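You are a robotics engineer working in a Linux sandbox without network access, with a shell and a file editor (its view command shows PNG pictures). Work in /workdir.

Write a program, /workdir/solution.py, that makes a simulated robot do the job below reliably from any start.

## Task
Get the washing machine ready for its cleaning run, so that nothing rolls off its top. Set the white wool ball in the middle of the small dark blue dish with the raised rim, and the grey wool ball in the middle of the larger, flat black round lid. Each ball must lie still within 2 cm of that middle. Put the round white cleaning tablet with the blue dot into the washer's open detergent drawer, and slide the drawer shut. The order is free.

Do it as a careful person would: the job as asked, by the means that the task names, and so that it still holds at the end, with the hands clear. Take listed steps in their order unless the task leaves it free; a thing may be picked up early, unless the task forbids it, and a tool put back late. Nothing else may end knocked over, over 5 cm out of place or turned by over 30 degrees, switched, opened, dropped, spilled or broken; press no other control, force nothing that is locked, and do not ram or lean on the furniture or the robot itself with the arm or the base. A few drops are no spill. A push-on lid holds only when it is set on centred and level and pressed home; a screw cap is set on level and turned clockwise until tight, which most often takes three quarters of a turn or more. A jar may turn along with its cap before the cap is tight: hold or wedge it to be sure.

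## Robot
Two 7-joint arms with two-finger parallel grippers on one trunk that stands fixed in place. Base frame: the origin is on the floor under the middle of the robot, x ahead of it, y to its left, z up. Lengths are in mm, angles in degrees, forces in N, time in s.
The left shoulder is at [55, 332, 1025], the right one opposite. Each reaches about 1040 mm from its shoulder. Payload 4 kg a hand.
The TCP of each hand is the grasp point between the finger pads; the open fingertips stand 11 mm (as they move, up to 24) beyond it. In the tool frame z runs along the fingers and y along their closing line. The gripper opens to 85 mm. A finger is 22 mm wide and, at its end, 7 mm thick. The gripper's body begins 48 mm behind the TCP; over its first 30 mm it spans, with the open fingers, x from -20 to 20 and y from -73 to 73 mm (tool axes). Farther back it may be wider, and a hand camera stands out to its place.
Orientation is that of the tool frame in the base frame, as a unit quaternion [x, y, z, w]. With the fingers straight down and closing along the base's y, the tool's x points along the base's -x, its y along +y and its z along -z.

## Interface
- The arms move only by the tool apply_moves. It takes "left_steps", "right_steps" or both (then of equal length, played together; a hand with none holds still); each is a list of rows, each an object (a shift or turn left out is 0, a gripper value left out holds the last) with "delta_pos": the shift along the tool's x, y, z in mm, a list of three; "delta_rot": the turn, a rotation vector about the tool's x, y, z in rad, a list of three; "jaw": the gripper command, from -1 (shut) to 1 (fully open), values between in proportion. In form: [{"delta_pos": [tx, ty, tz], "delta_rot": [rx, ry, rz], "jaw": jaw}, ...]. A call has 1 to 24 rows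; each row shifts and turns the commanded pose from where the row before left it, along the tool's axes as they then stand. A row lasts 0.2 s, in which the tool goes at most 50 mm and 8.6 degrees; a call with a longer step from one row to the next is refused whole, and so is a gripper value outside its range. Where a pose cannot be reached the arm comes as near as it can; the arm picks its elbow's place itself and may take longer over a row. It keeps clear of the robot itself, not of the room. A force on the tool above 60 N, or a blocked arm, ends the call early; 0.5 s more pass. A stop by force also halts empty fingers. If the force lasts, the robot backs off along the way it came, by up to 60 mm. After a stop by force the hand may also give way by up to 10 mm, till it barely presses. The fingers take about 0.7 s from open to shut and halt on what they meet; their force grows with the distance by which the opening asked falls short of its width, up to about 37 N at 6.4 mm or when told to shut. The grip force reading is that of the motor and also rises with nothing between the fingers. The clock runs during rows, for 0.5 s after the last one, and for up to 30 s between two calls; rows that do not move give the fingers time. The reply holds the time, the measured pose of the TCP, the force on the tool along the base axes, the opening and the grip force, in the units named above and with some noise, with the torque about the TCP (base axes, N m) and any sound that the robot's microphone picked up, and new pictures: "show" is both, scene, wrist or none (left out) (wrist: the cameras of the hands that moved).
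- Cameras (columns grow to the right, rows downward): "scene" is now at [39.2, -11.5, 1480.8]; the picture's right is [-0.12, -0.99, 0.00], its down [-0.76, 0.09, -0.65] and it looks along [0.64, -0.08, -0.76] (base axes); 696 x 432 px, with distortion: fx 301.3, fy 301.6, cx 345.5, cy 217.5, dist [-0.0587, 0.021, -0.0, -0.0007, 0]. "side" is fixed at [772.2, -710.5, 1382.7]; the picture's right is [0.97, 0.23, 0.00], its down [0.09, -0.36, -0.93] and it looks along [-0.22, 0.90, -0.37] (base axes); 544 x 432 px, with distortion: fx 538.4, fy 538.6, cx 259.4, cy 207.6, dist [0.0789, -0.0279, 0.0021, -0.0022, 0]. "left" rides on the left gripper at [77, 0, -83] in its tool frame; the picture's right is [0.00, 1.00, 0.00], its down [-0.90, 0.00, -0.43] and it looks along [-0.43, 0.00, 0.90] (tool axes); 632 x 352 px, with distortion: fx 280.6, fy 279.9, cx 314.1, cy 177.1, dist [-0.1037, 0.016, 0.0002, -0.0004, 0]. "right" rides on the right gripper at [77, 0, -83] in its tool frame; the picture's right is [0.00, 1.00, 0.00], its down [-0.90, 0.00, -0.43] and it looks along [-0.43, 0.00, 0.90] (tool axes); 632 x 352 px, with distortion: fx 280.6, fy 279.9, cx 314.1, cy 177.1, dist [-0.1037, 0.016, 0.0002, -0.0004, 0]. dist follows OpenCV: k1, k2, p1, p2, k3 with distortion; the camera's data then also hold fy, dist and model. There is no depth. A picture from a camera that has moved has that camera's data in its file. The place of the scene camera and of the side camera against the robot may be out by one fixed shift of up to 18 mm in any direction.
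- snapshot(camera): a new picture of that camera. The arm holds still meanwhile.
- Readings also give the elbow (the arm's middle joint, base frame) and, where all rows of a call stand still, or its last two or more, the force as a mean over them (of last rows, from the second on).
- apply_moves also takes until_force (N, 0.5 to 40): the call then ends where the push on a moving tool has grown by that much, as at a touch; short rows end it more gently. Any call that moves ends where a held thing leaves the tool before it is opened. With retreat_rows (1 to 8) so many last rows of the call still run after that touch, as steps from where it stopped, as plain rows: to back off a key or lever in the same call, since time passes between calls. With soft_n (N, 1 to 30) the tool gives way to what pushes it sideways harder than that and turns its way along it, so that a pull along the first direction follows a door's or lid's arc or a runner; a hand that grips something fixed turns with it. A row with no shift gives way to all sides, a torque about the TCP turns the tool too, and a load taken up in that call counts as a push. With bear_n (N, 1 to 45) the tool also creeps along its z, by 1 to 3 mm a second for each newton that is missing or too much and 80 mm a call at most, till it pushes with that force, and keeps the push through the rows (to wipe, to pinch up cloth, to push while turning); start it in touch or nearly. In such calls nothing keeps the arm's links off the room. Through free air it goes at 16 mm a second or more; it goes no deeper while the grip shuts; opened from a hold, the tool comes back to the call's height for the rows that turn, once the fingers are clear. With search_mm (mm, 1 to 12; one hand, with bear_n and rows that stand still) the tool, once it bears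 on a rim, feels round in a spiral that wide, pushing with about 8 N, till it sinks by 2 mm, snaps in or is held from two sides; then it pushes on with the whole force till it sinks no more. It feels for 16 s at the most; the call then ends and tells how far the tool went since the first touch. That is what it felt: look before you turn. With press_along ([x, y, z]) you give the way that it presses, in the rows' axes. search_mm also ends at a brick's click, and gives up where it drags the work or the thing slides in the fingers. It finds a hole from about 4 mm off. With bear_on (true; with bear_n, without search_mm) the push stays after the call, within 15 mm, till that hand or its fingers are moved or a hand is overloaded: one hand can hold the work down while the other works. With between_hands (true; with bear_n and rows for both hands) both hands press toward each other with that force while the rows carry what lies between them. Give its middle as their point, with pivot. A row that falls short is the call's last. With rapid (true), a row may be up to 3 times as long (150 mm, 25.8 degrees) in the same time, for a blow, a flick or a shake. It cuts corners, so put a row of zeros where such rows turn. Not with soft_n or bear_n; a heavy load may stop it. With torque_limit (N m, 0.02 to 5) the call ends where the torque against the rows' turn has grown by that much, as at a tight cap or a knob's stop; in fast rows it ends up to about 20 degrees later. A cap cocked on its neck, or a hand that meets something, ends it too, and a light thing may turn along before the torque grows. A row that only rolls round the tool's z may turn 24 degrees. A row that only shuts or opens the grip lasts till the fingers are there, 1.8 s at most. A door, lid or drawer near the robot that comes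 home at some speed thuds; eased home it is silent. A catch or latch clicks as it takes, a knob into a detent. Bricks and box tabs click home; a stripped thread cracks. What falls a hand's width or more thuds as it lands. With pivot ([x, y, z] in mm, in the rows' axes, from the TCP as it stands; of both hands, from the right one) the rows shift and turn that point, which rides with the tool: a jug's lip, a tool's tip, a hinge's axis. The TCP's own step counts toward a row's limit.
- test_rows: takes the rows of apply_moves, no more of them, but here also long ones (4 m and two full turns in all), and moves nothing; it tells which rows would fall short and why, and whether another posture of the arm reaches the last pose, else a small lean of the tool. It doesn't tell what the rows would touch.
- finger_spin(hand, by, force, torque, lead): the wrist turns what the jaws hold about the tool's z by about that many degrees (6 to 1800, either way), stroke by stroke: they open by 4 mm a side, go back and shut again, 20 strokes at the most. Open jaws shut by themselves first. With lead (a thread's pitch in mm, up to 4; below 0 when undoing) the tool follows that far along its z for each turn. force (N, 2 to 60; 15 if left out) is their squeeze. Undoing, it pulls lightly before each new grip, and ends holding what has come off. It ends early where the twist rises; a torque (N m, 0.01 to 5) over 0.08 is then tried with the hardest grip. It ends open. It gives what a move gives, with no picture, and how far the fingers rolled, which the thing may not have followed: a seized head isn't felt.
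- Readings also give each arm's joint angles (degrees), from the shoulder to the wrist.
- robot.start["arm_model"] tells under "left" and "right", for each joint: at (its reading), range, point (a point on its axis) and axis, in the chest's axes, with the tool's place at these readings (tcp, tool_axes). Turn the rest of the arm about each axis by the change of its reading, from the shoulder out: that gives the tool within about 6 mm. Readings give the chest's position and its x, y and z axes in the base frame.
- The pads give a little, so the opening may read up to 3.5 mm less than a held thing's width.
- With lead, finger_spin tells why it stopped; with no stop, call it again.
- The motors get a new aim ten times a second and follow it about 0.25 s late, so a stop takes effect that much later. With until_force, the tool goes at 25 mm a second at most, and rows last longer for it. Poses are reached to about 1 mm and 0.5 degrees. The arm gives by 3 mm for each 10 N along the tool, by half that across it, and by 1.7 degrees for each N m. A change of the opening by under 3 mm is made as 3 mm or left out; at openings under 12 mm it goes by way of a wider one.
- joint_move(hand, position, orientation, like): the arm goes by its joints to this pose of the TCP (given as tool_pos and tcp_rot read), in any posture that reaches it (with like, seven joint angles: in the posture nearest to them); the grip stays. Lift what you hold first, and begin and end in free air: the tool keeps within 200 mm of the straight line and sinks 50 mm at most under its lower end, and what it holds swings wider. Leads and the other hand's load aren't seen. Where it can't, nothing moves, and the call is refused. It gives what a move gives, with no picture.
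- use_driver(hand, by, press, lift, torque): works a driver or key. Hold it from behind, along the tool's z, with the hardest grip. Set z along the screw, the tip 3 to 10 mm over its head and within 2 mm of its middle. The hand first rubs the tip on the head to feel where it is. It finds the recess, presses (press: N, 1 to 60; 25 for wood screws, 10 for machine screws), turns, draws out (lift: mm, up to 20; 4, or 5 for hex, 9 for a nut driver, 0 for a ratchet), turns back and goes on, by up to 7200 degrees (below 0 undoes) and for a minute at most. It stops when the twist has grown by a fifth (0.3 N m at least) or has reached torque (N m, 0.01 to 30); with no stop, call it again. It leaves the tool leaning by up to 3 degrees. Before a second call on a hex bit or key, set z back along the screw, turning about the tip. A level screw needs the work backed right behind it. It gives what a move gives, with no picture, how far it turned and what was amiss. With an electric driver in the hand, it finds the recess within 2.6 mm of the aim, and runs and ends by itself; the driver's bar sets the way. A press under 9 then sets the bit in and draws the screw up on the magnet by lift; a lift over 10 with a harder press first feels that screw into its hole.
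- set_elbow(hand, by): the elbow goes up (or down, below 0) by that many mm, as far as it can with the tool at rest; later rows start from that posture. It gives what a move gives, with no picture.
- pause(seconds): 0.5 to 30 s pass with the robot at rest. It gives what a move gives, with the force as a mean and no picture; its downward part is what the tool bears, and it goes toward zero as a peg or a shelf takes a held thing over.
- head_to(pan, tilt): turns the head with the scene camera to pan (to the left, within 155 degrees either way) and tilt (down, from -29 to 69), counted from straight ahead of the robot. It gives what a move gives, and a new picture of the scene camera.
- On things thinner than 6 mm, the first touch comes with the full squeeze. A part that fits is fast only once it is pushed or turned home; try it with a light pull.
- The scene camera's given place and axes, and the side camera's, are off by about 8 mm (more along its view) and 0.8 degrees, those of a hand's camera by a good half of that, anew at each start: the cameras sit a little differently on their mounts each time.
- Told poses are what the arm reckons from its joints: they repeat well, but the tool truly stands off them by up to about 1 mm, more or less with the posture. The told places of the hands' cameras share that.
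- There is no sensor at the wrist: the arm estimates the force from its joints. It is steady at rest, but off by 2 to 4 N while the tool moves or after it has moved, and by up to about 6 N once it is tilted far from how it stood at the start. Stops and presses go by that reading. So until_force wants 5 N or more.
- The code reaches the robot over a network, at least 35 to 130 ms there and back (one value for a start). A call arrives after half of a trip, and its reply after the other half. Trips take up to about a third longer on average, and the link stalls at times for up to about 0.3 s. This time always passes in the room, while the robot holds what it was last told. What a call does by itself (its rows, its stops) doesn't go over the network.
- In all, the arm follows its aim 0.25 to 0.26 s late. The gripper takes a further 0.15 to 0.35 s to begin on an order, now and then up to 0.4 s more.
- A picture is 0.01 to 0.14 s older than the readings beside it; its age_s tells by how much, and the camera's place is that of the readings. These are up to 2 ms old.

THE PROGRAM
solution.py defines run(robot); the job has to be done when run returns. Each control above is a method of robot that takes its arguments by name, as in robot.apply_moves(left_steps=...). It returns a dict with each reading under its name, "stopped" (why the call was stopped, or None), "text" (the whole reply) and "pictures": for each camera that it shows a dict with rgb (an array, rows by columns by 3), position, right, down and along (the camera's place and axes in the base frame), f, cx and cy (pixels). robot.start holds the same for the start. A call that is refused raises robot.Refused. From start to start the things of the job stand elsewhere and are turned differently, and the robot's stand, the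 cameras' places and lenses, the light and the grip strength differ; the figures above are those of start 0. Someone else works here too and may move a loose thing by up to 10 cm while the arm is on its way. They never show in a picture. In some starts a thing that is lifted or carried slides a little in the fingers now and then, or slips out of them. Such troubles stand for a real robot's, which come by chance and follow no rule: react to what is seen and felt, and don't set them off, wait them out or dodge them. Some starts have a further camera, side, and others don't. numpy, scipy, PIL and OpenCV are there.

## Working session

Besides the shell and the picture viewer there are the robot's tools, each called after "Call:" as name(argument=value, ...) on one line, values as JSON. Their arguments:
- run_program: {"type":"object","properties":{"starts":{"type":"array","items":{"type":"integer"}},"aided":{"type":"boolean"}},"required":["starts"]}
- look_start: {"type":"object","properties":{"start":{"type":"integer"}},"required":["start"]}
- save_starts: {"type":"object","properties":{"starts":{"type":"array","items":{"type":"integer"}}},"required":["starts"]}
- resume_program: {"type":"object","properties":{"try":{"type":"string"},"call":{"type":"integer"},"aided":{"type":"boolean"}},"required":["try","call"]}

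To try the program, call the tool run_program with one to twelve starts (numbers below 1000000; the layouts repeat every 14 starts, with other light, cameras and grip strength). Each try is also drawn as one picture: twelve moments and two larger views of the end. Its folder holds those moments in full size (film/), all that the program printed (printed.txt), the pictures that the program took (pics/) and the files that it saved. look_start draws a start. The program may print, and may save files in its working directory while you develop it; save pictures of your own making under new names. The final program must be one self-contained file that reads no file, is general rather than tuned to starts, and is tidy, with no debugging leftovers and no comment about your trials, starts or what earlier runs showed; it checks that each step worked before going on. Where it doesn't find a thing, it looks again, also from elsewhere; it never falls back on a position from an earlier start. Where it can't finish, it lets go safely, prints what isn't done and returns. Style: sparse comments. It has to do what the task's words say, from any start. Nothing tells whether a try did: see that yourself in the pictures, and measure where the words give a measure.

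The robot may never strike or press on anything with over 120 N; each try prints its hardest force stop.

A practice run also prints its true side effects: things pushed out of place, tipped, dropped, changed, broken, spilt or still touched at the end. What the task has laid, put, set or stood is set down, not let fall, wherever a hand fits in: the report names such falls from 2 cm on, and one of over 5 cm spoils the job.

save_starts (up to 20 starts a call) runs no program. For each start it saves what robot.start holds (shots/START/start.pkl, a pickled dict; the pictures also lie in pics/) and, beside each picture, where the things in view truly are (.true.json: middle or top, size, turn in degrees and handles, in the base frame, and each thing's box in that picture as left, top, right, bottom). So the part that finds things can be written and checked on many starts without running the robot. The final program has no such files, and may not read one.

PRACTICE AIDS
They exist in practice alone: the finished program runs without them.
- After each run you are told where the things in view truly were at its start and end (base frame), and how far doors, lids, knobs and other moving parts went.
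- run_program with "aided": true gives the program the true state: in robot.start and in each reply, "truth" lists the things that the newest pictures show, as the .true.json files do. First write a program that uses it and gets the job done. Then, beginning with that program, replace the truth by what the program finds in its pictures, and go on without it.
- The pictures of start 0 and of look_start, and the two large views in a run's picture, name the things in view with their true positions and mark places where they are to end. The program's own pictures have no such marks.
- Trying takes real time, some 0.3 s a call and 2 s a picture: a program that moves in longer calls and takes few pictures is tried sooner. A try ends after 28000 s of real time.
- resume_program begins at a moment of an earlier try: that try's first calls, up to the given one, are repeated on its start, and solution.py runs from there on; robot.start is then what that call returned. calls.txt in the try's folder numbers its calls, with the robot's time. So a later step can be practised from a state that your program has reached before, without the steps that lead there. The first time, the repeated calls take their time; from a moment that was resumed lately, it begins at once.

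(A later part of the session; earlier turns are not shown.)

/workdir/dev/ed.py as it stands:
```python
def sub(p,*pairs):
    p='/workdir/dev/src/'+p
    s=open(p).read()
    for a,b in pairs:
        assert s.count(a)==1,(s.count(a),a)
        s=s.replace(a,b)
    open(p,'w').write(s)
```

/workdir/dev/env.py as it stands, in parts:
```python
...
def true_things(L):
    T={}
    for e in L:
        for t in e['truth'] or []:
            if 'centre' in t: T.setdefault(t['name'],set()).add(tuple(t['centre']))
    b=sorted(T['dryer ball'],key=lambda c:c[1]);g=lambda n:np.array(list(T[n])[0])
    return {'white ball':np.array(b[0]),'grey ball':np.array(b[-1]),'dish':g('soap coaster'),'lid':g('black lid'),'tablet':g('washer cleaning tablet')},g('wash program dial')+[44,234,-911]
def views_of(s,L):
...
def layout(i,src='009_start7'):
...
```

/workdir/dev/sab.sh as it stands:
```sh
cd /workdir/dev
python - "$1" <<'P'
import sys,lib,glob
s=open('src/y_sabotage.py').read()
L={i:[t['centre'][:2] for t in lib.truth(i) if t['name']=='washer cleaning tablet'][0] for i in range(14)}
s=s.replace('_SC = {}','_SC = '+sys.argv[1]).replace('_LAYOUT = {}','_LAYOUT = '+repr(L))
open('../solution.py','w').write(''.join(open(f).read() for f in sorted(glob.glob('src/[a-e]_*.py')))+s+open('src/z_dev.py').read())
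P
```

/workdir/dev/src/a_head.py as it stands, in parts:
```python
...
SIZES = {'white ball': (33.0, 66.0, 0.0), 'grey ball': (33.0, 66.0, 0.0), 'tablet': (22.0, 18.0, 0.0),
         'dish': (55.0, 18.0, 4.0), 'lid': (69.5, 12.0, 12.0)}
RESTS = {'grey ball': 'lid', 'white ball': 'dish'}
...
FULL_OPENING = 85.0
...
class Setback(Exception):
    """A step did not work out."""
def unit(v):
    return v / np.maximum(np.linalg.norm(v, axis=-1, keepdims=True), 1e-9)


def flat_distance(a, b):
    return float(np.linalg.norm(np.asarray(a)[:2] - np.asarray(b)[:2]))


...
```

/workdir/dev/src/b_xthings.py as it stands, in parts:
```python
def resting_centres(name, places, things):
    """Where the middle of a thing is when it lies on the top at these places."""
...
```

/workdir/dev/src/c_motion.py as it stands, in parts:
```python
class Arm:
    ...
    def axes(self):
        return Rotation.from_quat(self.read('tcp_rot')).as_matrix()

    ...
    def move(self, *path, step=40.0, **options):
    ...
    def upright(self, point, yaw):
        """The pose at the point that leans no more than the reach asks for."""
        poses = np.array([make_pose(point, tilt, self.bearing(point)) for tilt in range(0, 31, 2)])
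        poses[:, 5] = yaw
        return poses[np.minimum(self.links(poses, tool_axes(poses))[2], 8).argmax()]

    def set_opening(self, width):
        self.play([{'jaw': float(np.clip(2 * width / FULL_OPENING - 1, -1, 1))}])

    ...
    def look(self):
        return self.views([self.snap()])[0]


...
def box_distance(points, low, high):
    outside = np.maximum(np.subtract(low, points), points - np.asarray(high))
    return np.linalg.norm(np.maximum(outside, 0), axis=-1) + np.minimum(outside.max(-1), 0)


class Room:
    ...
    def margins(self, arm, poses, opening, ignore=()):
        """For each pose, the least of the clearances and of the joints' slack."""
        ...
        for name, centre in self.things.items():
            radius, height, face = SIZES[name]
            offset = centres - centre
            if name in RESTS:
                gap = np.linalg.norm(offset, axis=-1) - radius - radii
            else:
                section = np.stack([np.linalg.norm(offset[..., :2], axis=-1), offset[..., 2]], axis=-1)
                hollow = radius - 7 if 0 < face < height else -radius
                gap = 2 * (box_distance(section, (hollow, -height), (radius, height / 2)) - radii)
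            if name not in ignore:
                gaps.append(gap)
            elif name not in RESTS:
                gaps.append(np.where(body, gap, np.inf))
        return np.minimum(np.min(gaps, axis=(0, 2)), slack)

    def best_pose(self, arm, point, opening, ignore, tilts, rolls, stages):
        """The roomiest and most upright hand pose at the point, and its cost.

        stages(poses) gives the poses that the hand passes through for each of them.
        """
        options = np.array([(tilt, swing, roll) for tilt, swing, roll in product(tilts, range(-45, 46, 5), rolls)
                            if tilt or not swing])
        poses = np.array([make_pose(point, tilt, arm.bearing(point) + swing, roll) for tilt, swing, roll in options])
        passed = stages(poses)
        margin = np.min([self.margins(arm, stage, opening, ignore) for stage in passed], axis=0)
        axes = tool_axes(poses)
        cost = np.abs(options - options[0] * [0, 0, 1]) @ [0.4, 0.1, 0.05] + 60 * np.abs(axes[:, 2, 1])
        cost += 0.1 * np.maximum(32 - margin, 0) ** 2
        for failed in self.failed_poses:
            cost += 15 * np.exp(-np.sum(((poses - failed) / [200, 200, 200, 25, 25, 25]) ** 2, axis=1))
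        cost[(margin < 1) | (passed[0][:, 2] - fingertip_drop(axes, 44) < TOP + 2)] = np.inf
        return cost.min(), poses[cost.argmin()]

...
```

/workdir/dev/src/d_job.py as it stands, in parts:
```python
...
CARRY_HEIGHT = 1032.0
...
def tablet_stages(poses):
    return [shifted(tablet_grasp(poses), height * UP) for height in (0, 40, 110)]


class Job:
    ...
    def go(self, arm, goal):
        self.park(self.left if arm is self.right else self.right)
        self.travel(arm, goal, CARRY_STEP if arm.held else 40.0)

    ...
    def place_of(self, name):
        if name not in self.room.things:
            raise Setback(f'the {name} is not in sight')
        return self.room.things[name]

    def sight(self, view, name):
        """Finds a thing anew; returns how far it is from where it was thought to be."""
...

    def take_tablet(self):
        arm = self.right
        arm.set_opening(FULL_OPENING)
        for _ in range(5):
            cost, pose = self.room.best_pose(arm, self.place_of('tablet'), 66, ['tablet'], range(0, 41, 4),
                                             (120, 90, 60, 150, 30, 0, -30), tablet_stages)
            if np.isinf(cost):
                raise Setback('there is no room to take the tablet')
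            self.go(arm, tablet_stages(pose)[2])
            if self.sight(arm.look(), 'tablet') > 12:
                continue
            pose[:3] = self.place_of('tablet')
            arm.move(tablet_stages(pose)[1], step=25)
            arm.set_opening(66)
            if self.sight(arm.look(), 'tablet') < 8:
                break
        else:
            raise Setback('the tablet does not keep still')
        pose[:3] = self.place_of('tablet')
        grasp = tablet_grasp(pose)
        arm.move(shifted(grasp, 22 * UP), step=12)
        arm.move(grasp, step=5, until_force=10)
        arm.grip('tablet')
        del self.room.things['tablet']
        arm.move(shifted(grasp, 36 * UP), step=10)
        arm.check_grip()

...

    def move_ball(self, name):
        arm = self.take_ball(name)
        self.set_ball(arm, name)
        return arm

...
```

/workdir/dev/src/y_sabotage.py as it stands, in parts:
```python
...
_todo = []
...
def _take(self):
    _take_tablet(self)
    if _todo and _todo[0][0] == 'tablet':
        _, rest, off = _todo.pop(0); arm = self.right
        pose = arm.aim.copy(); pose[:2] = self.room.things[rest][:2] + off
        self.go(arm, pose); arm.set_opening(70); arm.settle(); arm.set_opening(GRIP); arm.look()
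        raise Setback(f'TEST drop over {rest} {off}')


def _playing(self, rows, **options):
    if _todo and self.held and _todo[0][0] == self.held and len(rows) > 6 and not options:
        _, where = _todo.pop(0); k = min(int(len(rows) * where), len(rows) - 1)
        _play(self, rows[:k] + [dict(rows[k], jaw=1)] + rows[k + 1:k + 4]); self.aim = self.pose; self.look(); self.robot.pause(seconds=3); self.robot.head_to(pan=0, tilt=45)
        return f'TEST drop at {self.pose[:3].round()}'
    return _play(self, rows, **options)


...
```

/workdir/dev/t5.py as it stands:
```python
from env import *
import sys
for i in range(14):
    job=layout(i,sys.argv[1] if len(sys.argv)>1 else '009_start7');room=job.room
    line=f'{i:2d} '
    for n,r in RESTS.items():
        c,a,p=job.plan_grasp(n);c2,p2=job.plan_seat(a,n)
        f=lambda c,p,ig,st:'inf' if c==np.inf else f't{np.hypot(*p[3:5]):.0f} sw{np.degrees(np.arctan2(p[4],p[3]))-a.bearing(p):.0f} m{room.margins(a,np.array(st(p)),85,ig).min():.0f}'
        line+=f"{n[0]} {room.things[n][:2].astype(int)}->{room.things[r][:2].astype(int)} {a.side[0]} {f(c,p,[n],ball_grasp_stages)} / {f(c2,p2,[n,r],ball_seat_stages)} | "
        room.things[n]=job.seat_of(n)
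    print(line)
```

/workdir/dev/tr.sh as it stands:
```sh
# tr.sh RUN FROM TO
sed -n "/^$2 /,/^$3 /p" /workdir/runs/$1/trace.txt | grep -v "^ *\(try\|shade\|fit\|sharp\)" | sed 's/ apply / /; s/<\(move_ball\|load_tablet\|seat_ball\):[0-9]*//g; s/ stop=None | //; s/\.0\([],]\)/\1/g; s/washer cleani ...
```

```bash
cd /workdir; grep -n "TRUE washer\|TRUE soap\|grip:635\|take_tablet:95" runs/012_start6/trace.txt | sed 's/apply //; s/_playing:1212<//; s/ stop=None | //; s/washer cleaning //' | cut -c1-190 | head -70
```

```text
3:    TRUE soap coaster [579.0, -1.0, 979.0]
6:    TRUE tablet [609.0, -293.0, 979.0]
81:26 set_opening:629<grip:635 t=50.1 r p=[608.5, -293.3, 994.6] F=[-0.8, -0.4, -1.8] w=43.5 g=38.6
83:28 take_tablet:951<_take:1199 t=52.4 r p=[608.1, -293.6, 1030.8] F=[-0.8, -0.3, -2.2] w=43.5 g=39.0
84:    TRUE tablet [608.0, -294.0, 1015.0]
86:    TRUE tablet [587.0, -47.0, 1015.0]
88:    TRUE tablet [583.0, -24.0, 983.0]
172:62 set_opening:629<grip:635 t=100.5 r p=[576.2, -21.1, 1010.1] F=[-1.8, 1.4, 2.4] w=32.5 g=0.6
173:    TRUE soap coaster [580.0, -3.0, 979.0]
174:    TRUE tablet [590.0, -29.0, 983.0]
264:94 set_opening:629<grip:635 t=148.2 r p=[574.5, -24.0, 1010.7] F=[-1.2, 2.0, 2.5] w=32.5 g=1.0
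265:    TRUE soap coaster [583.0, -7.0, 979.0]
266:    TRUE tablet [592.0, -33.0, 983.0]
347:120 set_opening:629<grip:635 t=182.1 l p=[802.1, 282.2, 998.1] F=[0.0, -1.7, 1.5] w=39.7 g=24.0
393:140 set_opening:629<grip:635 t=211.2 l p=[867.2, 171.3, 999.0] F=[0.6, -0.5, -1.2] w=39.7 g=24.6
498:177 set_opening:629<grip:635 t=271.8 l p=[864.7, 169.6, 999.1] F=[0.0, -3.9, -0.7] w=40.0 g=24.4
591:210 set_opening:629<grip:635 t=318.5 l p=[862.0, 165.6, 998.8] F=[0.5, 0.0, -0.5] w=40.3 g=22.3
713:257 set_opening:629<grip:635 t=388.9 r p=[580.1, -35.7, 1013.7] F=[-0.3, -0.1, 1.9] w=30.4 g=0.6 stop=stopped in row 1 (right hand): the held thing left the tool; the commanded pose is n
714:    TRUE soap coaster [586.0, -8.0, 979.0]
715:    TRUE tablet [597.0, -35.0, 986.0]
722:    TRUE tablet [596.0, -35.0, 983.0]
807:289 set_opening:629<grip:635 t=431.6 r p=[589.9, -34.6, 1005.8] F=[-0.2, 1.2, 0.2] w=45.2 g=38.0
809:291 take_tablet:951<_take:1199 t=434.1 r p=[589.4, -34.3, 1042.2] F=[-0.3, 2.0, -1.2] w=45.2 g=38.3
810:    TRUE tablet [595.0, -34.0, 1019.0]
813:    TRUE tablet [619.0, 234.0, 1010.0]
815:    TRUE tablet [460.0, 229.0, 1009.0]
817:    TRUE tablet [458.0, 227.0, 928.0]
819:    TRUE tablet [458.0, 227.0, 881.0]
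822:    TRUE tablet [458.0, 226.0, 876.0]
832:    TRUE tablet [545.0, 226.0, 876.0]
834:    TRUE tablet [570.0, 226.0, 876.0]
836:    TRUE tablet [583.0, 226.0, 876.0]
858:320 set_opening:629<grip:635 t=494.1 l p=[858.5, 165.1, 996.5] F=[0.2, -2.3, 0.8] w=39.7 g=24.3
963:358 set_opening:629<grip:635 t=553.6 r p=[585.2, 11.8, 1002.9] F=[-2.0, 0.2, 3.0] w=39.7 g=24.4
965:    TRUE soap coaster [591.0, 4.0, 979.0]
985:    TRUE soap coaster [588.0, 4.0, 979.0]
1033:386 set_opening:629<grip:635 t=595.3 l p=[602.9, 295.5, 1009.1] F=[-0.2, -2.5, 1.1] w=40.0 g=25.1
```

```bash
cd /workdir; sed -n '/^53 /,/^64 /p' runs/012_start6/trace.txt | sed 's/apply //; s/_playing:1212<//; s/ stop=None | //; s/washer cleaning //' | cut -c1-200; ls -la runs/012_start6; cat dev/env.py
```

```text
53 set_opening:629<take_tablet:929 t=85.3 r p=[330.1, -499.8, 1230.0] F=[-0.3, 0.9, -1.0] w=85.3 g=0.0
54 park:835<take_tablet:935 t=90.0 l p=[320.7, 499.5, 1230.4] F=[-0.7, -1.6, 0.0] w=85.3 g=0.1
55 take_tablet:935<_take:1199 t=93.5 r p=[577.8, -21.2, 1119.0] F=[-1.4, 1.2, 0.1] w=85.3 g=0.0
56 snaps take_tablet:936<_take:1199<load_tablet:960
       try tablet [584.71 -23.69 983.  ] 1.34
       shade tablet 0.89 1.24
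57 take_tablet:939<_take:1199 t=94.7 r p=[576.0, -21.4, 1048.3] F=[-1.0, 2.1, -0.8] w=85.3 g=0.1
58 set_opening:629<take_tablet:940 t=96.1 r p=[575.9, -21.4, 1048.5] F=[-0.9, 2.0, -1.0] w=66.4 g=0.1
59 snaps take_tablet:941<_take:1199<load_tablet:960
       try tablet [583.25 -23.2  983.  ] 1.34
       shade tablet 0.88 1.28
60 take_tablet:947<_take:1199 t=97.1 r p=[576.9, -21.6, 1029.7] F=[-0.6, 0.4, 0.2] w=66.4 g=0.1
61 take_tablet:948<_take:1199 t=98.6 r p=[576.6, -21.4, 1008.2] F=[-1.0, 0.0, 0.3] w=66.4 g=0.0
62 set_opening:629<grip:635 t=100.5 r p=[576.2, -21.1, 1010.1] F=[-1.8, 1.4, 2.4] w=32.5 g=0.6
    TRUE soap coaster [580.0, -3.0, 979.0]
    TRUE tablet [590.0, -29.0, 983.0]
63 settle:632<grip:636 t=101.5 r p=[576.3, -21.1, 1010.1] F=[-1.7, 1.4, 2.2] w=32.5 g=0.3
64 settle:632<withdraw:1125 t=102.4 l p=[320.4, 499.4, 1230.7] F=[-0.7, -1.3, -0.1] w=85.3 g=0.1
total 1788
drwxr-xr-x  2 agent agent    4096 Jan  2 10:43 .
drwxr-xr-x 45 agent agent    4096 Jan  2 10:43 ..
-rw-r--r--  1 agent agent    9278 Jan  1  1970 calls.txt
-rw-r--r--  1 agent agent 1666896 Jan  1  1970 film.png
-rw-r--r--  1 agent agent     373 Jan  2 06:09 printed.txt
-rw-r--r--  1 agent agent   58657 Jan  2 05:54 solution.py
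-rw-r--r--  1 agent agent   73937 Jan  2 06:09 trace.txt
import lib,glob,pickle,time
from lib import tile,runlog
for f in sorted(glob.glob('/workdir/dev/src/[a-e]_*.py')): exec(open(f).read(),globals())
def draw(im,view,pts,col=(0,255,0),S=1,o=(0,0)):
    for u in (view.project(pts).reshape(-1,2)-o+.5)*S: cv2.circle(im,(int(u[0]),int(u[1])),1,col,-1)
def tool(e):
    r=e['reading'];h=e['cam'];return np.array(r[h+'_tool_pos']),Rotation.from_quat(r[h+'_tcp_rot']).as_matrix()
def true_things(L):
    T={}
    for e in L:
        for t in e['truth'] or []:
            if 'centre' in t: T.setdefault(t['name'],set()).add(tuple(t['centre']))
    b=sorted(T['dryer ball'],key=lambda c:c[1]);g=lambda n:np.array(list(T[n])[0])
    return {'white ball':np.array(b[0]),'grey ball':np.array(b[-1]),'dish':g('soap coaster'),'lid':g('black lid'),'tablet':g('washer cleaning tablet')},g('wash program dial')+[44,234,-911]
def views_of(s,L):
    D=pickle.load(open('/workdir/dev/prep.pkl','rb'))[s];V={}
    for e in L:
        v=View(e['pic'],D[e['cam']])
        if e['cam']!='scene': hide_fingers(v,*tool(e),85)
        V[e['tag']]=v
    return V,Washer(*D['washer'])
import types
def rebuild(run):
    L=pickle.load(open(f'/workdir/runs/{run}/log.pkl','rb'));s=int(run.split('start')[1])
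    rob=types.SimpleNamespace(start=lib.load(s%14));job=Job(rob)
    scene=View(L[0]['pic']);rough=find_washer(scene,(540,200,0),260,10,range(-12,13,4),False)
    tops=job.left.views([(e['pic'],*tool(e)) for e in L[1:5]]);front=job.left.views([(L[5]['pic'],*tool(L[5]))])[0]
    w=find_washer(front,rough.origin,48,4,rough.yaw+np.array([-2,0,2]),True)
    job.scene_shift=measure_scene_shift(scene,w);scene.position+=job.scene_shift@scene.axes
    job.room=Room(w);job.room.set_clutter(find_clutter(tops,w))
    job.find_all([scene,front,*tops]);return job,L

def layout(i,src='009_start7'):
    Cs,o,T=pickle.load(open('/workdir/dev/clouds4.pkl','rb'))[src];C=np.vstack(Cs);C=C[cKDTree(C).query_ball_point(C,25,return_length=True)>=10]
    for b in T.values(): C=C[(np.linalg.norm(C[:,:2]-b[:2],axis=1)>60)|(C[:,2]>1058)]
    job=Job(types.SimpleNamespace(start=lib.load(i)));off=lib.woff(i)
    job.room=room=Room(Washer(485+off[0],227+off[1],0,0));room.set_clutter(C-o+room.washer.origin)
    T=lib.truth(i); balls=sorted([t['centre'] for t in T if t['name']=='dryer ball'],key=lambda c:c[1])
    g=lambda n:np.array([t['centre'] for t in T if t['name']==n][0])
    for n,c in (('white ball',balls[0]),('grey ball',balls[1]),('dish',g('soap coaster')),('lid',g('black lid'))): room.things[n]=np.array(c)
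    return job
def dataset(pat='*'):
    for f in sorted(glob.glob(f'/workdir/dev/set/{pat}.pkl')):
        for d in pickle.load(open(f,'rb')):
            v=View(d['pic'],d['shift'])
            if d['tool']:
                hide_fingers(v,*d['tool'])
                if d['held']: hide_held(v,d['held'],*d['tool'])
            yield d,v,Washer(*d['washer'][:2],0,125)
```

```bash
cd /workdir/dev; python - <<'P'
from ed import sub
sub('c_motion.py',
("def best_pose(self, arm, point, opening, ignore, tilts, rolls, stages):","def best_pose(self, arm, point, opening, ignore, tilts, rolls, stages, most_slant=1.0):"),
("""        stages(poses) gives the poses that the hand passes through for each of them.
""","""        stages(poses) gives the poses that the hand passes through for each of them.
        The slant is the sine of the closing line's slope.
"""),
("""        cost = np.abs(options - options[0] * [0, 0, 1]) @ [0.4, 0.1, 0.05] + 60 * np.abs(axes[:, 2, 1])
""","""        slant = np.abs(axes[:, 2, 1])
        cost = np.abs(options - options[0] * [0, 0, 1]) @ [0.4, 0.1, 0.05] + 60 * slant
"""),
("cost[(margin < 1) | (passed","cost[(margin < 1) | (slant > most_slant) | (passed"))
sub('d_job.py',
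("""    def take_tablet(self):
        arm = self.right
        arm.set_opening(FULL_OPENING)
        for _ in range(5):
            cost, pose = self.room.best_pose(arm, self.place_of('tablet'), 66, ['tablet'], range(0, 41, 4),
                                             (120, 90, 60, 150, 30, 0, -30), tablet_stages)
            if np.isinf(cost):
                raise Setback('there is no room to take the tablet')
            self.go(arm, tablet_stages(pose)[2])
            if self.sight(arm.look(), 'tablet') > 12:
                continue
            pose[:3] = self.place_of('tablet')
            arm.move(tablet_stages(pose)[1], step=25)
            arm.set_opening(66)
            if self.sight(arm.look(), 'tablet') < 8:
                break
        else:
            raise Setback('the tablet does not keep still')
        pose[:3] = self.place_of('tablet')
""","""    def tablet_lies_on(self, rest):
        things = self.room.things
        return {'tablet', rest} <= set(things) and flat_distance(things['tablet'], things[rest]) < SIZES[rest][0]

    def tablet_aim(self):
        \"\"\"The tablet's middle; in the dish, a point further from the rim.\"\"\"
        centre = self.place_of('tablet')
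        if not self.tablet_lies_on('dish'):
            return centre
        inward = (self.place_of('dish') - centre) * [1, 1, 0]
        return centre + unit(inward) * np.clip(np.linalg.norm(inward) - 18, 0, 7)

    def plan_tablet(self):
        for opening in (54,) if self.tablet_lies_on('dish') else (66, 54):
            cost, pose = self.room.best_pose(self.right, self.tablet_aim(), opening, ['tablet'], range(0, 41, 4),
                                             range(120, -61, -15), tablet_stages, most_slant=0.15)
            if np.isfinite(cost):
                return opening, pose
        raise Setback('there is no room to take the tablet')

    def take_tablet(self):
        arm = self.right
        for _ in range(5):
            opening, pose = self.plan_tablet()
            arm.set_opening(FULL_OPENING)
            self.go(arm, tablet_stages(pose)[2])
            if self.sight(arm.look(), 'tablet') > 12:
                continue
            pose[:3] = self.tablet_aim()
            arm.move(tablet_stages(pose)[1], step=25)
            arm.set_opening(opening)
            if self.sight(arm.look(), 'tablet') < 8:
                break
        else:
            raise Setback('the tablet does not keep still')
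        pose[:3] = self.tablet_aim()
"""),
("""    def move_ball(self, name):
""","""    def move_ball(self, name):
        if self.tablet_lies_on(RESTS[name]):
            raise Setback(f'the tablet lies on the {RESTS[name]}')
"""))
sub('y_sabotage.py',("if _todo and self.held and _todo[0][0] == self.held and","if _todo and self.held in RESTS and _todo[0][0] == self.held and"),
("pose = arm.aim.copy(); pose[:2] = self.room.things[rest][:2] + off","pose = arm.upright(np.r_[self.room.things[rest][:2] + off, CARRY_HEIGHT], 150)"))
P
cat > t28.py <<'P'
from env import *
for i in (0,2,6,7,11,12):
    job=layout(i);room=job.room;line=f'{i} '
    for rest,r in (('dish',0),('dish',15),('dish',26),('dish',80),('lid',0),('lid',55),('lid',95)):
      line+=f'\n   {rest}{r}: '
      for a in range(0,360,60) if r else [0]:
        p=room.things[rest]+[r*np.cos(np.radians(a)),r*np.sin(np.radians(a)),0]
        room.things['tablet']=resting_centres('tablet',p,room.things)[0]
        try:
            o,p=job.plan_tablet(); line+=f'{o}/t{np.hypot(*p[3:5]):.0f}/y{p[5]:.0f}/m{room.margins(job.right,np.array(tablet_stages(p)),o,["tablet"]).min():.0f} '
        except Setback: line+='NONE '
    print(line)
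P
time python t28.py
```

```text
0 
   dish0: 54/t0/y152/m21 
   dish15: 54/t8/y166/m19 54/t12/y78/m21 54/t8/y138/m17 54/t8/y193/m17 54/t8/y46/m17 54/t8/y105/m18 
   dish26: 54/t32/y16/m25 54/t32/y78/m25 54/t8/y134/m14 54/t8/y193/m13 54/t12/y41/m14 54/t8/y105/m15 
   dish80: 66/t12/y8/m28 66/t12/y55/m32 66/t0/y130/m30 66/t4/y172/m33 66/t0/y58/m39 66/t0/y129/m31 
   lid0: 66/t32/y49/m22 
   lid55: 66/t36/y47/m23 66/t40/y50/m22 66/t36/y53/m23 66/t28/y68/m37 66/t24/y24/m30 66/t28/y46/m22 
   lid95: 66/t40/y20/m5 66/t40/y51/m5 66/t32/y71/m10 66/t28/y20/m35 66/t16/y48/m31 66/t40/y88/m29 
2 
   dish0: 54/t0/y154/m21 
   dish15: 54/t24/y13/m24 54/t12/y80/m21 54/t8/y136/m18 54/t8/y195/m17 54/t12/y39/m18 54/t8/y108/m18 
   dish26: 54/t32/y18/m25 54/t28/y75/m23 54/t8/y131/m15 54/t8/y190/m12 54/t12/y43/m14 54/t8/y107/m15 
   dish80: 66/t16/y0/m35 66/t16/y57/m32 66/t4/y127/m34 66/t4/y169/m31 66/t0/y60/m41 66/t0/y116/m30 
   lid0: 66/t28/y49/m22 
   lid55: 66/t32/y46/m22 66/t36/y50/m23 66/t32/y63/m30 66/t24/y67/m35 66/t20/y23/m28 66/t28/y30/m37 
   lid95: 66/t40/y14/m10 66/t40/y60/m21 66/t32/y90/m16 66/t24/y20/m33 66/t16/y47/m36 66/t40/y87/m28 
6 
   dish0: 54/t4/y152/m20 
   dish15: 54/t8/y167/m19 54/t12/y78/m21 54/t8/y139/m17 54/t8/y193/m17 54/t8/y47/m17 54/t8/y106/m19 
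   dish26: 54/t32/y16/m26 54/t28/y73/m23 54/t8/y134/m14 54/t8/y193/m13 54/t12/y42/m14 54/t8/y106/m15 
   dish80: 66/t20/y-1/m32 66/t20/y60/m33 66/t8/y130/m31 66/t4/y172/m34 66/t0/y58/m39 66/t8/y130/m32 
   lid0: 66/t36/y47/m23 
   lid55: 66/t40/y44/m19 66/t40/y48/m6 66/t40/y51/m22 66/t32/y65/m38 66/t28/y31/m29 66/t36/y43/m23 
   lid95: NONE NONE NONE 66/t32/y27/m30 66/t24/y45/m38 66/t40/y80/m21 
7 
   dish0: 54/t36/y17/m20 
   dish15: 54/t40/y2/m22 54/t32/y23/m7 54/t32/y8/m12 54/t32/y2/m7 54/t32/y26/m13 54/t32/y26/m12 
   dish26: 54/t40/y2/m20 54/t36/y28/m4 54/t32/y8/m10 54/t28/y13/m7 54/t32/y26/m10 54/t32/y26/m10 
   dish80: NONE NONE 66/t40/y-12/m9 66/t28/y-1/m30 NONE NONE 
   lid0: 66/t20/y47/m21 
   lid55: 66/t28/y44/m22 66/t28/y48/m22 66/t24/y61/m30 66/t16/y66/m29 66/t12/y21/m26 66/t20/y28/m32 
   lid95: 66/t32/y7/m26 66/t36/y59/m25 66/t32/y109/m23 66/t12/y18/m28 66/t8/y50/m35 66/t24/y99/m32 
11 
   dish0: 54/t40/y-22/m13 
   dish15: 54/t40/y-12/m16 54/t32/y-16/m7 54/t32/y-21/m8 54/t32/y-16/m3 54/t32/y3/m7 54/t40/y-23/m7 
   dish26: 54/t36/y-7/m15 54/t32/y-11/m8 54/t32/y-20/m9 54/t28/y-6/m2 54/t32/y2/m4 54/t40/y-23/m3 
   dish80: NONE NONE 66/t40/y-21/m16 66/t40/y-25/m9 NONE NONE 
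   lid0: 66/t24/y42/m22 
   lid55: 66/t32/y39/m22 66/t32/y43/m22 66/t28/y61/m31 66/t20/y60/m32 66/t16/y21/m27 66/t24/y23/m35 
   lid95: 66/t40/y3/m20 66/t40/y59/m23 66/t32/y99/m18 66/t16/y18/m30 66/t12/y45/m31 66/t32/y95/m33 
12 
   dish0: 54/t0/y149/m21 
   dish15: 54/t28/y18/m25 54/t12/y80/m21 54/t8/y135/m18 54/t4/y185/m14 54/t12/y38/m18 54/t8/y107/m18 
   dish26: 54/t32/y18/m25 54/t28/y75/m23 54/t8/y136/m13 54/t4/y185/m11 54/t12/y43/m15 54/t8/y107/m15 
   dish80: 66/t8/y5/m32 66/t8/y53/m30 66/t0/y127/m33 66/t4/y168/m30 66/t0/y69/m31 66/t0/y126/m35 
   lid0: 66/t32/y45/m22 
   lid55: 66/t36/y43/m23 66/t40/y46/m22 66/t32/y49/m22 66/t28/y64/m37 66/t24/y19/m31 66/t28/y26/m29 
   lid95: 66/t40/y16/m8 66/t40/y52/m11 66/t32/y67/m15 66/t24/y21/m32 66/t16/y43/m32 66/t40/y83/m25 
real	0m59.719s
user	0m58.173s
sys	0m1.724s
```

```bash
cd /workdir/dev; python - <<'P'
from ed import sub
sub('c_motion.py',("gap = 2 * (box_distance(section,","gap = np.where(body, 2, 4) * (box_distance(section,"))
P
sed -i 's/for i in (0,2,6,7,11,12)/for i in (0,6)/' t28.py; python t28.py; python t5.py | cut -c1-150; sh sab.sh "{6:[('tablet','dish',(5,-47))],12:[('tablet','lid',(0,-20)),('tablet','lid',(0,-70))],2:[('tablet','dish',(20,15)),('grey ball',0.5)],3:[('tablet','dish',(0,62)),('white ball',0.4)]}"
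```

```text
0 
   dish0: 54/t0/y152/m35 
   dish15: 54/t4/y171/m29 54/t4/y63/m30 54/t0/y123/m24 54/t4/y188/m28 54/t0/y61/m26 54/t0/y120/m27 
   dish26: 54/t8/y166/m29 54/t8/y68/m27 54/t8/y134/m28 54/t4/y183/m20 54/t8/y46/m26 54/t8/y105/m28 
   dish80: 66/t12/y13/m29 66/t12/y45/m36 66/t0/y130/m30 66/t0/y157/m30 66/t0/y73/m54 66/t0/y129/m34 
   lid0: 66/t32/y49/m36 
   lid55: 66/t40/y47/m45 66/t40/y50/m35 66/t36/y53/m42 66/t28/y53/m42 66/t24/y49/m36 66/t32/y46/m45 
   lid95: 66/t40/y20/m7 66/t40/y51/m5 66/t32/y71/m10 66/t24/y35/m33 66/t16/y48/m31 66/t32/y78/m28 
6 
   dish0: 54/t8/y32/m40 
   dish15: 54/t8/y152/m29 54/t8/y58/m28 54/t8/y139/m31 54/t4/y183/m27 54/t4/y57/m28 54/t8/y106/m34 
   dish26: 54/t8/y161/m25 54/t12/y68/m31 54/t8/y134/m28 54/t4/y183/m20 54/t8/y47/m26 54/t8/y106/m28 
   dish80: 66/t20/y14/m35 66/t20/y45/m33 66/t8/y145/m30 66/t0/y157/m30 66/t0/y73/m53 66/t8/y145/m31 
   lid0: 66/t36/y47/m30 
   lid55: 66/t40/y44/m19 66/t40/y48/m6 66/t40/y51/m38 66/t32/y50/m38 66/t28/y46/m30 66/t36/y43/m42 
   lid95: NONE NONE NONE 66/t28/y37/m34 66/t24/y45/m46 66/t40/y75/m32 
 0 g [729 246]->[562 257] l t15 sw0 m57 / t20 sw0 m58 | w [829 166]->[548 -26] l t30 sw0 m45 / t20 sw-0 m90 | 
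 1 g [851 219]->[663 185] l t30 sw5 m32 / t20 sw0 m64 | w [907 -40]->[589 -39] r t55 sw-25 m34 / t20 sw0 m90 | 
 2 g [961 195]->[555 235] l t50 sw0 m28 / t20 sw-0 m79 | w [937 -27]->[542  -2] r t60 sw-25 m20 / t20 sw0 m87 | 
 3 g [779 229]->[626 199] l t20 sw10 m31 / t20 sw0 m49 | w [ 803 -101]->[560 -34] l t50 sw-30 m30 / t20 sw0 m93 | 
 4 g [813 120]->[557 217] l t30 sw0 m49 / t20 sw-0 m49 | w [ 892 -153]->[520 -77] r t60 sw-45 m18 / t20 sw0 m79 | 
 5 g [790 238]->[615 178] l t20 sw20 m27 / t20 sw0 m81 | w [959  -5]->[578 -68] l t60 sw10 m14 / t20 sw0 m100 | 
 6 g [802 282]->[610 259] l t20 sw10 m28 / t20 sw-0 m58 | w [867 171]->[579  -1] l t35 sw0 m38 / t20 sw0 m92 | 
 7 g [797 141]->[539 185] l t25 sw0 m41 / t20 sw0 m79 | w [ 924 -170]->[800 -30] r t65 sw-40 m23 / t35 sw-30 m31 | 
 8 g [778 254]->[618 165] l t25 sw45 m31 / t20 sw0 m89 | w [861 -34]->[713 -45] l t45 sw0 m35 / t25 sw0 m44 | 
 9 g [783 259]->[578 212] l t20 sw0 m45 / t20 sw0 m82 | w [858 135]->[547 -28] l t35 sw-0 m39 / t20 sw0 m90 | 
10 g [889 120]->[648 142] l t40 sw0 m33 / t20 sw0 m56 | w [911 -30]->[616 -55] r t50 sw0 m36 / t20 sw0 m93 | 
11 g [759 187]->[597 158] l t20 sw0 m57 / t20 sw0 m86 | w [974 -77]->[806 -83] r t60 sw-20 m12 / t55 sw-45 m16 | 
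12 g [808 113]->[597 216] l t30 sw0 m51 / t20 sw0 m38 | w [789 -34]->[539 -66] l t35 sw0 m45 / t20 sw0 m94 | 
13 g [776 188]->[575 166] l t20 sw0 m42 / t20 sw0 m83 | w [799 -30]->[528  -3] l t40 sw-20 m30 / t20 sw0 m73 | 
```

Call:
run_program(starts=[6,12,2,3], aided=true)

```text
start 6: the program ran to its end; ended at 227 s after 134 calls; force stops 0; side effects: none; picture: runs/015_start6/film.png
truly, at the start (base frame, mm): dryer ball middle [867.0, 171.0, 1003.0], turned -86.0 degrees; soap coaster middle [579.0, -1.0, 979.0], turned 101.0 degrees; dryer ball middle [802.0, 282.0, 1003.0], turned -115.0 degrees; black lid middle [610.0, 259.0, 976.0], turned 112.0 degrees; washer cleaning tablet middle [609.0, -293.0, 979.0], turned -65.0 degrees; detergent drawer top [520.0, 227.0, 868.0], turned 0.0 degrees; detergent drawer middle [445.0, 227.0, 894.0], slid to 125.0 (shut 0.0, open 170.0); wash program dial middle [491.0, -7.0, 911.0], turned to 50.0 degrees (shut 0.0, open 200.0); washer power button middle [489.0, -167.0, 881.0], slid to -0.0 (shut 0.0, open 4.0); washer start button middle [489.0, -232.0, 881.0], slid to -0.0 (shut 0.0, open 4.0); stain spray trigger middle [751.0, -100.0, 1150.0], turned to -0.0 degrees (shut 0.0, open 20.0); stain spray middle [740.0, -130.0, 1083.0], turned -110.0 degrees
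truly, at the end (base frame, mm): dryer ball middle [577.0, -1.0, 1007.0], turned -107.0 degrees; soap coaster middle [579.0, -2.0, 979.0], turned 101.0 degrees; dryer ball middle [609.0, 260.0, 1015.0], turned -128.0 degrees; black lid middle [609.0, 257.0, 976.0], turned 113.0 degrees; washer cleaning tablet middle [582.0, 229.0, 876.0], turned 57.0 degrees; detergent drawer middle [570.0, 227.0, 894.0], slid to 0.0 (shut 0.0, open 170.0)
truly, parts that move: detergent drawer slides from 0 (shut) to 170 (open) mm: 125 at the start, -0 to 125 on the way, 0 at the end; wash program dial turns from 0 (shut) to 200 (open) degrees: 50 at the start, 50 to 50 on the way, 50 at the end; washer power button slides from 0 (shut) to 4 (open) mm: -0 at the start, -0 to -0 on the way, -0 at the end; washer start button slides from 0 (shut) to 4 (open) mm: -0 at the start, -0 to -0 on the way, -0 at the end; stain spray trigger turns from 0 (shut) to 20 (open) degrees: -0 at the start, -0 to -0 on the way, -0 at the end; washer door turns from 0 (shut) to 125 (open) degrees: 4.5 at the start, 4.5 to 4.5 on the way, 4.5 at the end; washer hot valve turns from 0 (shut) to 90 (open) degrees: 90 at the start, 90 to 90 on the way, 90 at the end; washer cold valve turns from 0 (shut) to 90 (open) degrees: 90 at the start, 90 to 90 on the way, 90 at the end
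Setback: TEST drop over dish (5, -47)
The washer is ready.

start 12: the program ran to its end; ended at 412 s after 278 calls; force stops 0; side effects: none; picture: runs/015_start12/film.png
truly, at the start (base frame, mm): dryer ball middle [789.0, -34.0, 1003.0], turned -174.0 degrees; soap coaster middle [539.0, -66.0, 979.0], turned 133.0 degrees; dryer ball middle [808.0, 113.0, 1003.0], turned -51.0 degrees; black lid middle [597.0, 216.0, 976.0], turned -109.0 degrees; washer cleaning tablet middle [508.0, -215.0, 979.0], turned -25.0 degrees; detergent drawer top [470.0, 177.0, 868.0], turned 0.0 degrees; detergent drawer middle [395.0, 177.0, 894.0], slid to 125.0 (shut 0.0, open 170.0); wash program dial middle [441.0, -57.0, 911.0], turned to 50.0 degrees (shut 0.0, open 200.0); stain spray trigger middle [701.0, -150.0, 1150.0], turned to -0.0 degrees (shut 0.0, open 20.0); washer power button middle [439.0, -217.0, 881.0], slid to -0.0 (shut 0.0, open 4.0); stain spray middle [690.0, -180.0, 1083.0], turned -110.0 degrees; washer start button middle [439.0, -282.0, 881.0], slid to -0.0 (shut 0.0, open 4.0)
truly, at the end (base frame, mm): dryer ball middle [538.0, -66.0, 1007.0], turned 175.0 degrees; soap coaster middle [539.0, -66.0, 979.0], turned 133.0 degrees; dryer ball middle [596.0, 218.0, 1015.0], turned -47.0 degrees; black lid middle [598.0, 218.0, 976.0], turned -109.0 degrees; washer cleaning tablet middle [614.0, 85.0, 979.0], turned -176.0 degrees; detergent drawer top [470.0, 177.0, 868.0], turned 0.0 degrees; detergent drawer middle [395.0, 177.0, 894.0], slid to 125.0 (shut 0.0, open 170.0); washer start button middle [439.0, -282.0, 881.0], slid to -0.0 (shut 0.0, open 4.0)
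truly, parts that move: detergent drawer slides from 0 (shut) to 170 (open) mm: 125 at the start, 125 to 125 on the way, 125 at the end; wash program dial turns from 0 (shut) to 200 (open) degrees: 50 at the start, 50 to 50 on the way, 50 at the end; stain spray trigger turns from 0 (shut) to 20 (open) degrees: -0 at the start, -0 to -0 on the way, -0 at the end; washer power button slides from 0 (shut) to 4 (open) mm: -0 at the start, -0 to -0 on the way, -0 at the end; washer start button slides from 0 (shut) to 4 (open) mm: -0 at the start, -0 to -0 on the way, -0 at the end; washer hot valve turns from 0 (shut) to 90 (open) degrees: 90 at the start, 90 to 90 on the way, 90 at the end; lower linen cupboard right door turns from 0 (shut) to 88 (open) degrees: 0 at the start, 0 to 0 on the way, 0 at the end; washer cold valve turns from 0 (shut) to 90 (open) degrees: 90 at the start, 90 to 90 on the way, 90 at the end
Setback: TEST drop over lid (0, -20)
Setback: TEST drop over lid (0, -70)
Setback: the right arm fell short
Setback: the tablet is not in sight
Setback: the tablet is not in sight
Setback: the tablet is not in sight
Setback: there is no room to take the tablet
Setback: there is no room to take the tablet
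Setback: there is no room to take the tablet
Setback: there is no room to take the tablet
Not done: tablet in the drawer; drawer shut

start 2: the program ran to its end; ended at 293 s after 173 calls; force stops 0; side effects: none; picture: runs/015_start2/film.png
truly, at the start (base frame, mm): dryer ball middle [937.0, -27.0, 1003.0], turned -119.0 degrees; soap coaster middle [542.0, -2.0, 979.0], turned 84.0 degrees; dryer ball middle [961.0, 195.0, 1003.0], turned 33.0 degrees; black lid middle [555.0, 235.0, 976.0], turned 1.0 degrees; washer cleaning tablet middle [537.0, -207.0, 979.0], turned 121.0 degrees; detergent drawer top [470.0, 227.0, 868.0], turned 0.0 degrees; detergent drawer middle [395.0, 227.0, 894.0], slid to 125.0 (shut 0.0, open 170.0); wash program dial middle [441.0, -7.0, 911.0], turned to 50.0 degrees (shut 0.0, open 200.0); washer power button middle [439.0, -167.0, 881.0], slid to -0.0 (shut 0.0, open 4.0); stain spray trigger middle [701.0, -100.0, 1150.0], turned to -0.0 degrees (shut 0.0, open 20.0); washer start button middle [439.0, -232.0, 881.0], slid to -0.0 (shut 0.0, open 4.0); stain spray middle [690.0, -130.0, 1083.0], turned -110.0 degrees
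truly, at the end (base frame, mm): dryer ball middle [537.0, -8.0, 1007.0], turned -74.0 degrees; soap coaster middle [543.0, -2.0, 979.0], turned 84.0 degrees; dryer ball middle [554.0, 234.0, 1015.0], turned 44.0 degrees; black lid middle [553.0, 236.0, 976.0], turned 1.0 degrees; washer cleaning tablet middle [523.0, 227.0, 876.0], turned -74.0 degrees; detergent drawer middle [520.0, 227.0, 894.0], slid to 0.0 (shut 0.0, open 170.0)
truly, parts that move: detergent drawer slides from 0 (shut) to 170 (open) mm: 125 at the start, -0 to 125 on the way, 0 at the end; wash program dial turns from 0 (shut) to 200 (open) degrees: 50 at the start, 50 to 50 on the way, 50 at the end; washer power button slides from 0 (shut) to 4 (open) mm: -0 at the start, -0 to -0 on the way, -0 at the end; stain spray trigger turns from 0 (shut) to 20 (open) degrees: -0 at the start, -0 to -0 on the way, -0 at the end; washer start button slides from 0 (shut) to 4 (open) mm: -0 at the start, -0 to -0 on the way, -0 at the end; washer door turns from 0 (shut) to 125 (open) degrees: 4.5 at the start, 4.5 to 4.5 on the way, 4.5 at the end; washer hot valve turns from 0 (shut) to 90 (open) degrees: 90 at the start, 90 to 90 on the way, 90 at the end; washer cold valve turns from 0 (shut) to 90 (open) degrees: 90 at the start, 90 to 90 on the way, 90 at the end
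Setback: TEST drop over dish (20, 15)
Setback: the left arm was stopped: TEST drop at [ 684.  224. 1033.]
The washer is ready.

start 3: the program ran to its end; ended at 461 s after 305 calls; force stops 0; side effects: cleaning tablet on the floor; picture: runs/015_start3/film.png
truly, at the start (base frame, mm): dryer ball middle [803.0, -101.0, 1003.0], turned -45.0 degrees; soap coaster middle [560.0, -34.0, 979.0], turned 4.0 degrees; dryer ball middle [779.0, 229.0, 1003.0], turned -130.0 degrees; black lid middle [626.0, 199.0, 976.0], turned -175.0 degrees; washer cleaning tablet middle [556.0, -167.0, 979.0], turned -73.0 degrees; detergent drawer top [470.0, 177.0, 868.0], turned 0.0 degrees; detergent drawer middle [395.0, 177.0, 894.0], slid to 125.0 (shut 0.0, open 170.0); wash program dial middle [441.0, -57.0, 911.0], turned to 50.0 degrees (shut 0.0, open 200.0); stain spray trigger middle [701.0, -150.0, 1150.0], turned to -0.0 degrees (shut 0.0, open 20.0); washer power button middle [439.0, -217.0, 881.0], slid to -0.0 (shut 0.0, open 4.0); stain spray middle [690.0, -180.0, 1083.0], turned -110.0 degrees; washer start button middle [439.0, -282.0, 881.0], slid to -0.0 (shut 0.0, open 4.0)
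truly, at the end (base frame, mm): dryer ball middle [560.0, -37.0, 1007.0], turned -36.0 degrees; soap coaster middle [560.0, -34.0, 979.0], turned 3.0 degrees; dryer ball middle [625.0, 200.0, 1015.0], turned -149.0 degrees; black lid middle [626.0, 199.0, 976.0], turned -175.0 degrees; washer cleaning tablet middle [211.0, 943.0, 9.0], turned 85.0 degrees; detergent drawer top [470.0, 177.0, 868.0], turned 0.0 degrees; detergent drawer middle [395.0, 177.0, 894.0], slid to 125.0 (shut 0.0, open 170.0); washer start button middle [439.0, -282.0, 881.0], slid to -0.0 (shut 0.0, open 4.0)
truly, parts that move: detergent drawer slides from 0 (shut) to 170 (open) mm: 125 at the start, 125 to 125 on the way, 125 at the end; wash program dial turns from 0 (shut) to 200 (open) degrees: 50 at the start, 50 to 50 on the way, 50 at the end; stain spray trigger turns from 0 (shut) to 20 (open) degrees: -0 at the start, -0 to -0 on the way, -0 at the end; washer power button slides from 0 (shut) to 4 (open) mm: -0 at the start, -0 to -0 on the way, -0 at the end; washer start button slides from 0 (shut) to 4 (open) mm: -0 at the start, -0 to -0 on the way, -0 at the end; washer hot valve turns from 0 (shut) to 90 (open) degrees: 90 at the start, 90 to 90 on the way, 90 at the end; washer cold valve turns from 0 (shut) to 90 (open) degrees: 90 at the start, 90 to 90 on the way, 90 at the end; lower linen cupboard right door turns from 0 (shut) to 88 (open) degrees: 0 at the start, 0 to 0 on the way, 0 at the end
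Setback: TEST drop over dish (0, 62)
Setback: the tablet is not in sight
Setback: the tablet is not in sight
Setback: the left arm was stopped: TEST drop at [ 678.   14. 1028.]
Setback: the tablet is not in sight
Setback: the tablet is not in sight
Setback: there is no room to take the tablet
Setback: there is no room to take the tablet
Setback: there is no room to take the tablet
Setback: there is no room to take the tablet
Not done: tablet in the drawer; drawer shut
```

```bash
cd /workdir; for r in 015_start12 015_start3; do echo == $r; grep -n "TRUE washer\|try tablet\|shade tablet\|grip:\|out of reach" runs/$r/trace.txt | sed 's/apply //; s/_playing:12..<//; s/ stop=None | //; s/washer cleaning //' | cut -c1-230 | uniq -f1 | awk 'NR>8' | head -64; done
```

```text
== 015_start12
84:27 settle:632<grip:636 t=52.8 r p=[507.6, -213.5, 995.0] F=[1.7, -0.2, 4.0] w=43.5 g=36.5
86:    TRUE tablet [508.0, -215.0, 1015.0]
88:    TRUE tablet [590.0, 154.0, 1018.0]
90:    TRUE tablet [600.0, 199.0, 1017.0]
92:    TRUE tablet [605.0, 203.0, 991.0]
137:       try tablet [596.91 203.62 991.  ] 0.72
138:       shade tablet 1.15 1.17
167:       try tablet [604.35 206.19 991.  ] 1.34
168:       shade tablet 1.07 1.23
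172:       try tablet [603.13 204.76 991.  ] 1.34
173:       shade tablet 1.08 1.25
176:63 set_opening:629<grip:635 t=109.3 r p=[596.6, 196.2, 1009.2] F=[1.1, 1.8, 2.8] w=44.2 g=37.0
177:64 settle:632<grip:636 t=110.2 r p=[596.6, 196.2, 1009.2] F=[1.0, 1.9, 3.0] w=44.2 g=36.7
179:    TRUE tablet [605.0, 202.0, 1028.0]
181:    TRUE tablet [600.0, 150.0, 1012.0]
184:    TRUE tablet [614.0, 85.0, 980.0]
193:76 withdraw:1151 t=126.0 r p=[587.0, 141.0, 1080.9] F=[1.4, -0.2, 2.1] w=60.5 g=0.0right hand out of reach, approached as far as the arm can: row 4 (row 4: joint 4 at its end (1 is at the shoulder); short by 7.0 mm and 0.0 deg
194:77 withdraw:1151 t=126.7 r p=[585.6, 138.9, 1087.3] F=[-0.7, -1.4, 3.7] w=60.5 g=0.0right hand out of reach, approached as far as the arm can: row 1 (row 1: joint 4 at its end (1 is at the shoulder); short by 5.0 mm and 0.0 de
276:105 set_opening:629<grip:635 t=176.7 l p=[807.4, 112.4, 998.8] F=[1.7, 2.7, 0.7] w=40.3 g=20.2
278:106 settle:632<grip:636 t=178.2 l p=[807.5, 112.4, 998.5] F=[1.9, 2.7, 0.7] w=40.0 g=23.1
322:125 set_opening:629<grip:635 t=207.0 l p=[788.3, -34.6, 998.5] F=[4.6, 0.9, 1.2] w=41.9 g=30.9
324:126 settle:632<grip:636 t=208.4 l p=[788.3, -34.7, 998.4] F=[4.4, 1.0, 1.1] w=40.0 g=22.2
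508:       try tablet [576.91 -36.38 983.  ] 0.62
509:       shade tablet 0.79 1.23
510:       shade tablet 0.78 1.23
577:       try tablet [ 921.91 -271.38  979.  ] 0.56
578:       shade tablet 0.58 1.27
579:       shade tablet 0.61 1.28
677:       try tablet [ 666.91 -311.38  979.  ] 0.65
678:       shade tablet 0.69 3.26
679:       try tablet [576.91 -91.38 983.  ] 0.65
680:       shade tablet 0.69 1.09
747:       try tablet [ 921.91 -271.38  979.  ] 0.51
748:       shade tablet 0.55 1.25
832:       try tablet [576.91 -91.38 983.  ] 0.63
833:       shade tablet 0.7 1.17
== 015_start3
81:       try tablet [ 556.44 -163.84  979.  ] 1.33
82:       shade tablet 1.07 1.12
85:26 set_opening:629<grip:635 t=51.0 r p=[556.6, -167.6, 995.1] F=[-2.2, -1.6, -0.5] w=43.7 g=26.3
86:27 settle:632<grip:636 t=52.0 r p=[556.6, -167.6, 995.1] F=[-2.2, -1.6, -0.5] w=43.7 g=27.2
88:    TRUE tablet [556.0, -167.0, 1015.0]
90:    TRUE tablet [561.0, 26.0, 1016.0]
92:    TRUE tablet [516.0, 58.0, 992.0]
94:    TRUE tablet [407.0, 87.0, 953.0]
96:    TRUE tablet [487.0, 818.0, 37.0]
98:    TRUE tablet [428.0, 865.0, 25.0]
100:    TRUE tablet [211.0, 943.0, 9.0]
307:97 set_opening:629<grip:635 t=159.1 l p=[780.5, 231.4, 998.1] F=[0.1, 0.0, 0.2] w=40.0 g=23.4
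309:98 settle:632<grip:636 t=160.1 l p=[780.6, 231.4, 998.0] F=[0.2, 0.1, -0.1] w=40.0 g=23.8
353:117 set_opening:629<grip:635 t=189.0 l p=[804.5, -100.8, 998.0] F=[-1.1, -2.0, 2.3] w=44.4 g=25.5
355:118 settle:632<grip:636 t=190.5 l p=[804.5, -100.7, 998.0] F=[-1.1, -1.9, 2.3] w=40.3 g=22.7
447:151 set_opening:629<grip:635 t=244.8 r p=[712.9, -0.9, 998.6] F=[-0.5, -1.7, -0.7] w=41.1 g=20.3
449:152 settle:632<grip:636 t=246.3 r p=[713.0, -0.9, 998.5] F=[-0.6, -1.6, -0.8] w=40.3 g=24.4
624:       try tablet [ 926.41 -282.52  979.  ] 0.52
625:       shade tablet 0.33 1.25
626:       shade tablet 0.29 1.33
788:       try tablet [581.41  -7.52 983.  ] 0.51
789:       shade tablet 0.64 1.2
790:       shade tablet 0.27 1.13
791:       shade tablet 0.44 1.42
931:       try tablet [ 666.41 -317.52  979.  ] 0.5
932:       shade tablet 0.73 3.39
```

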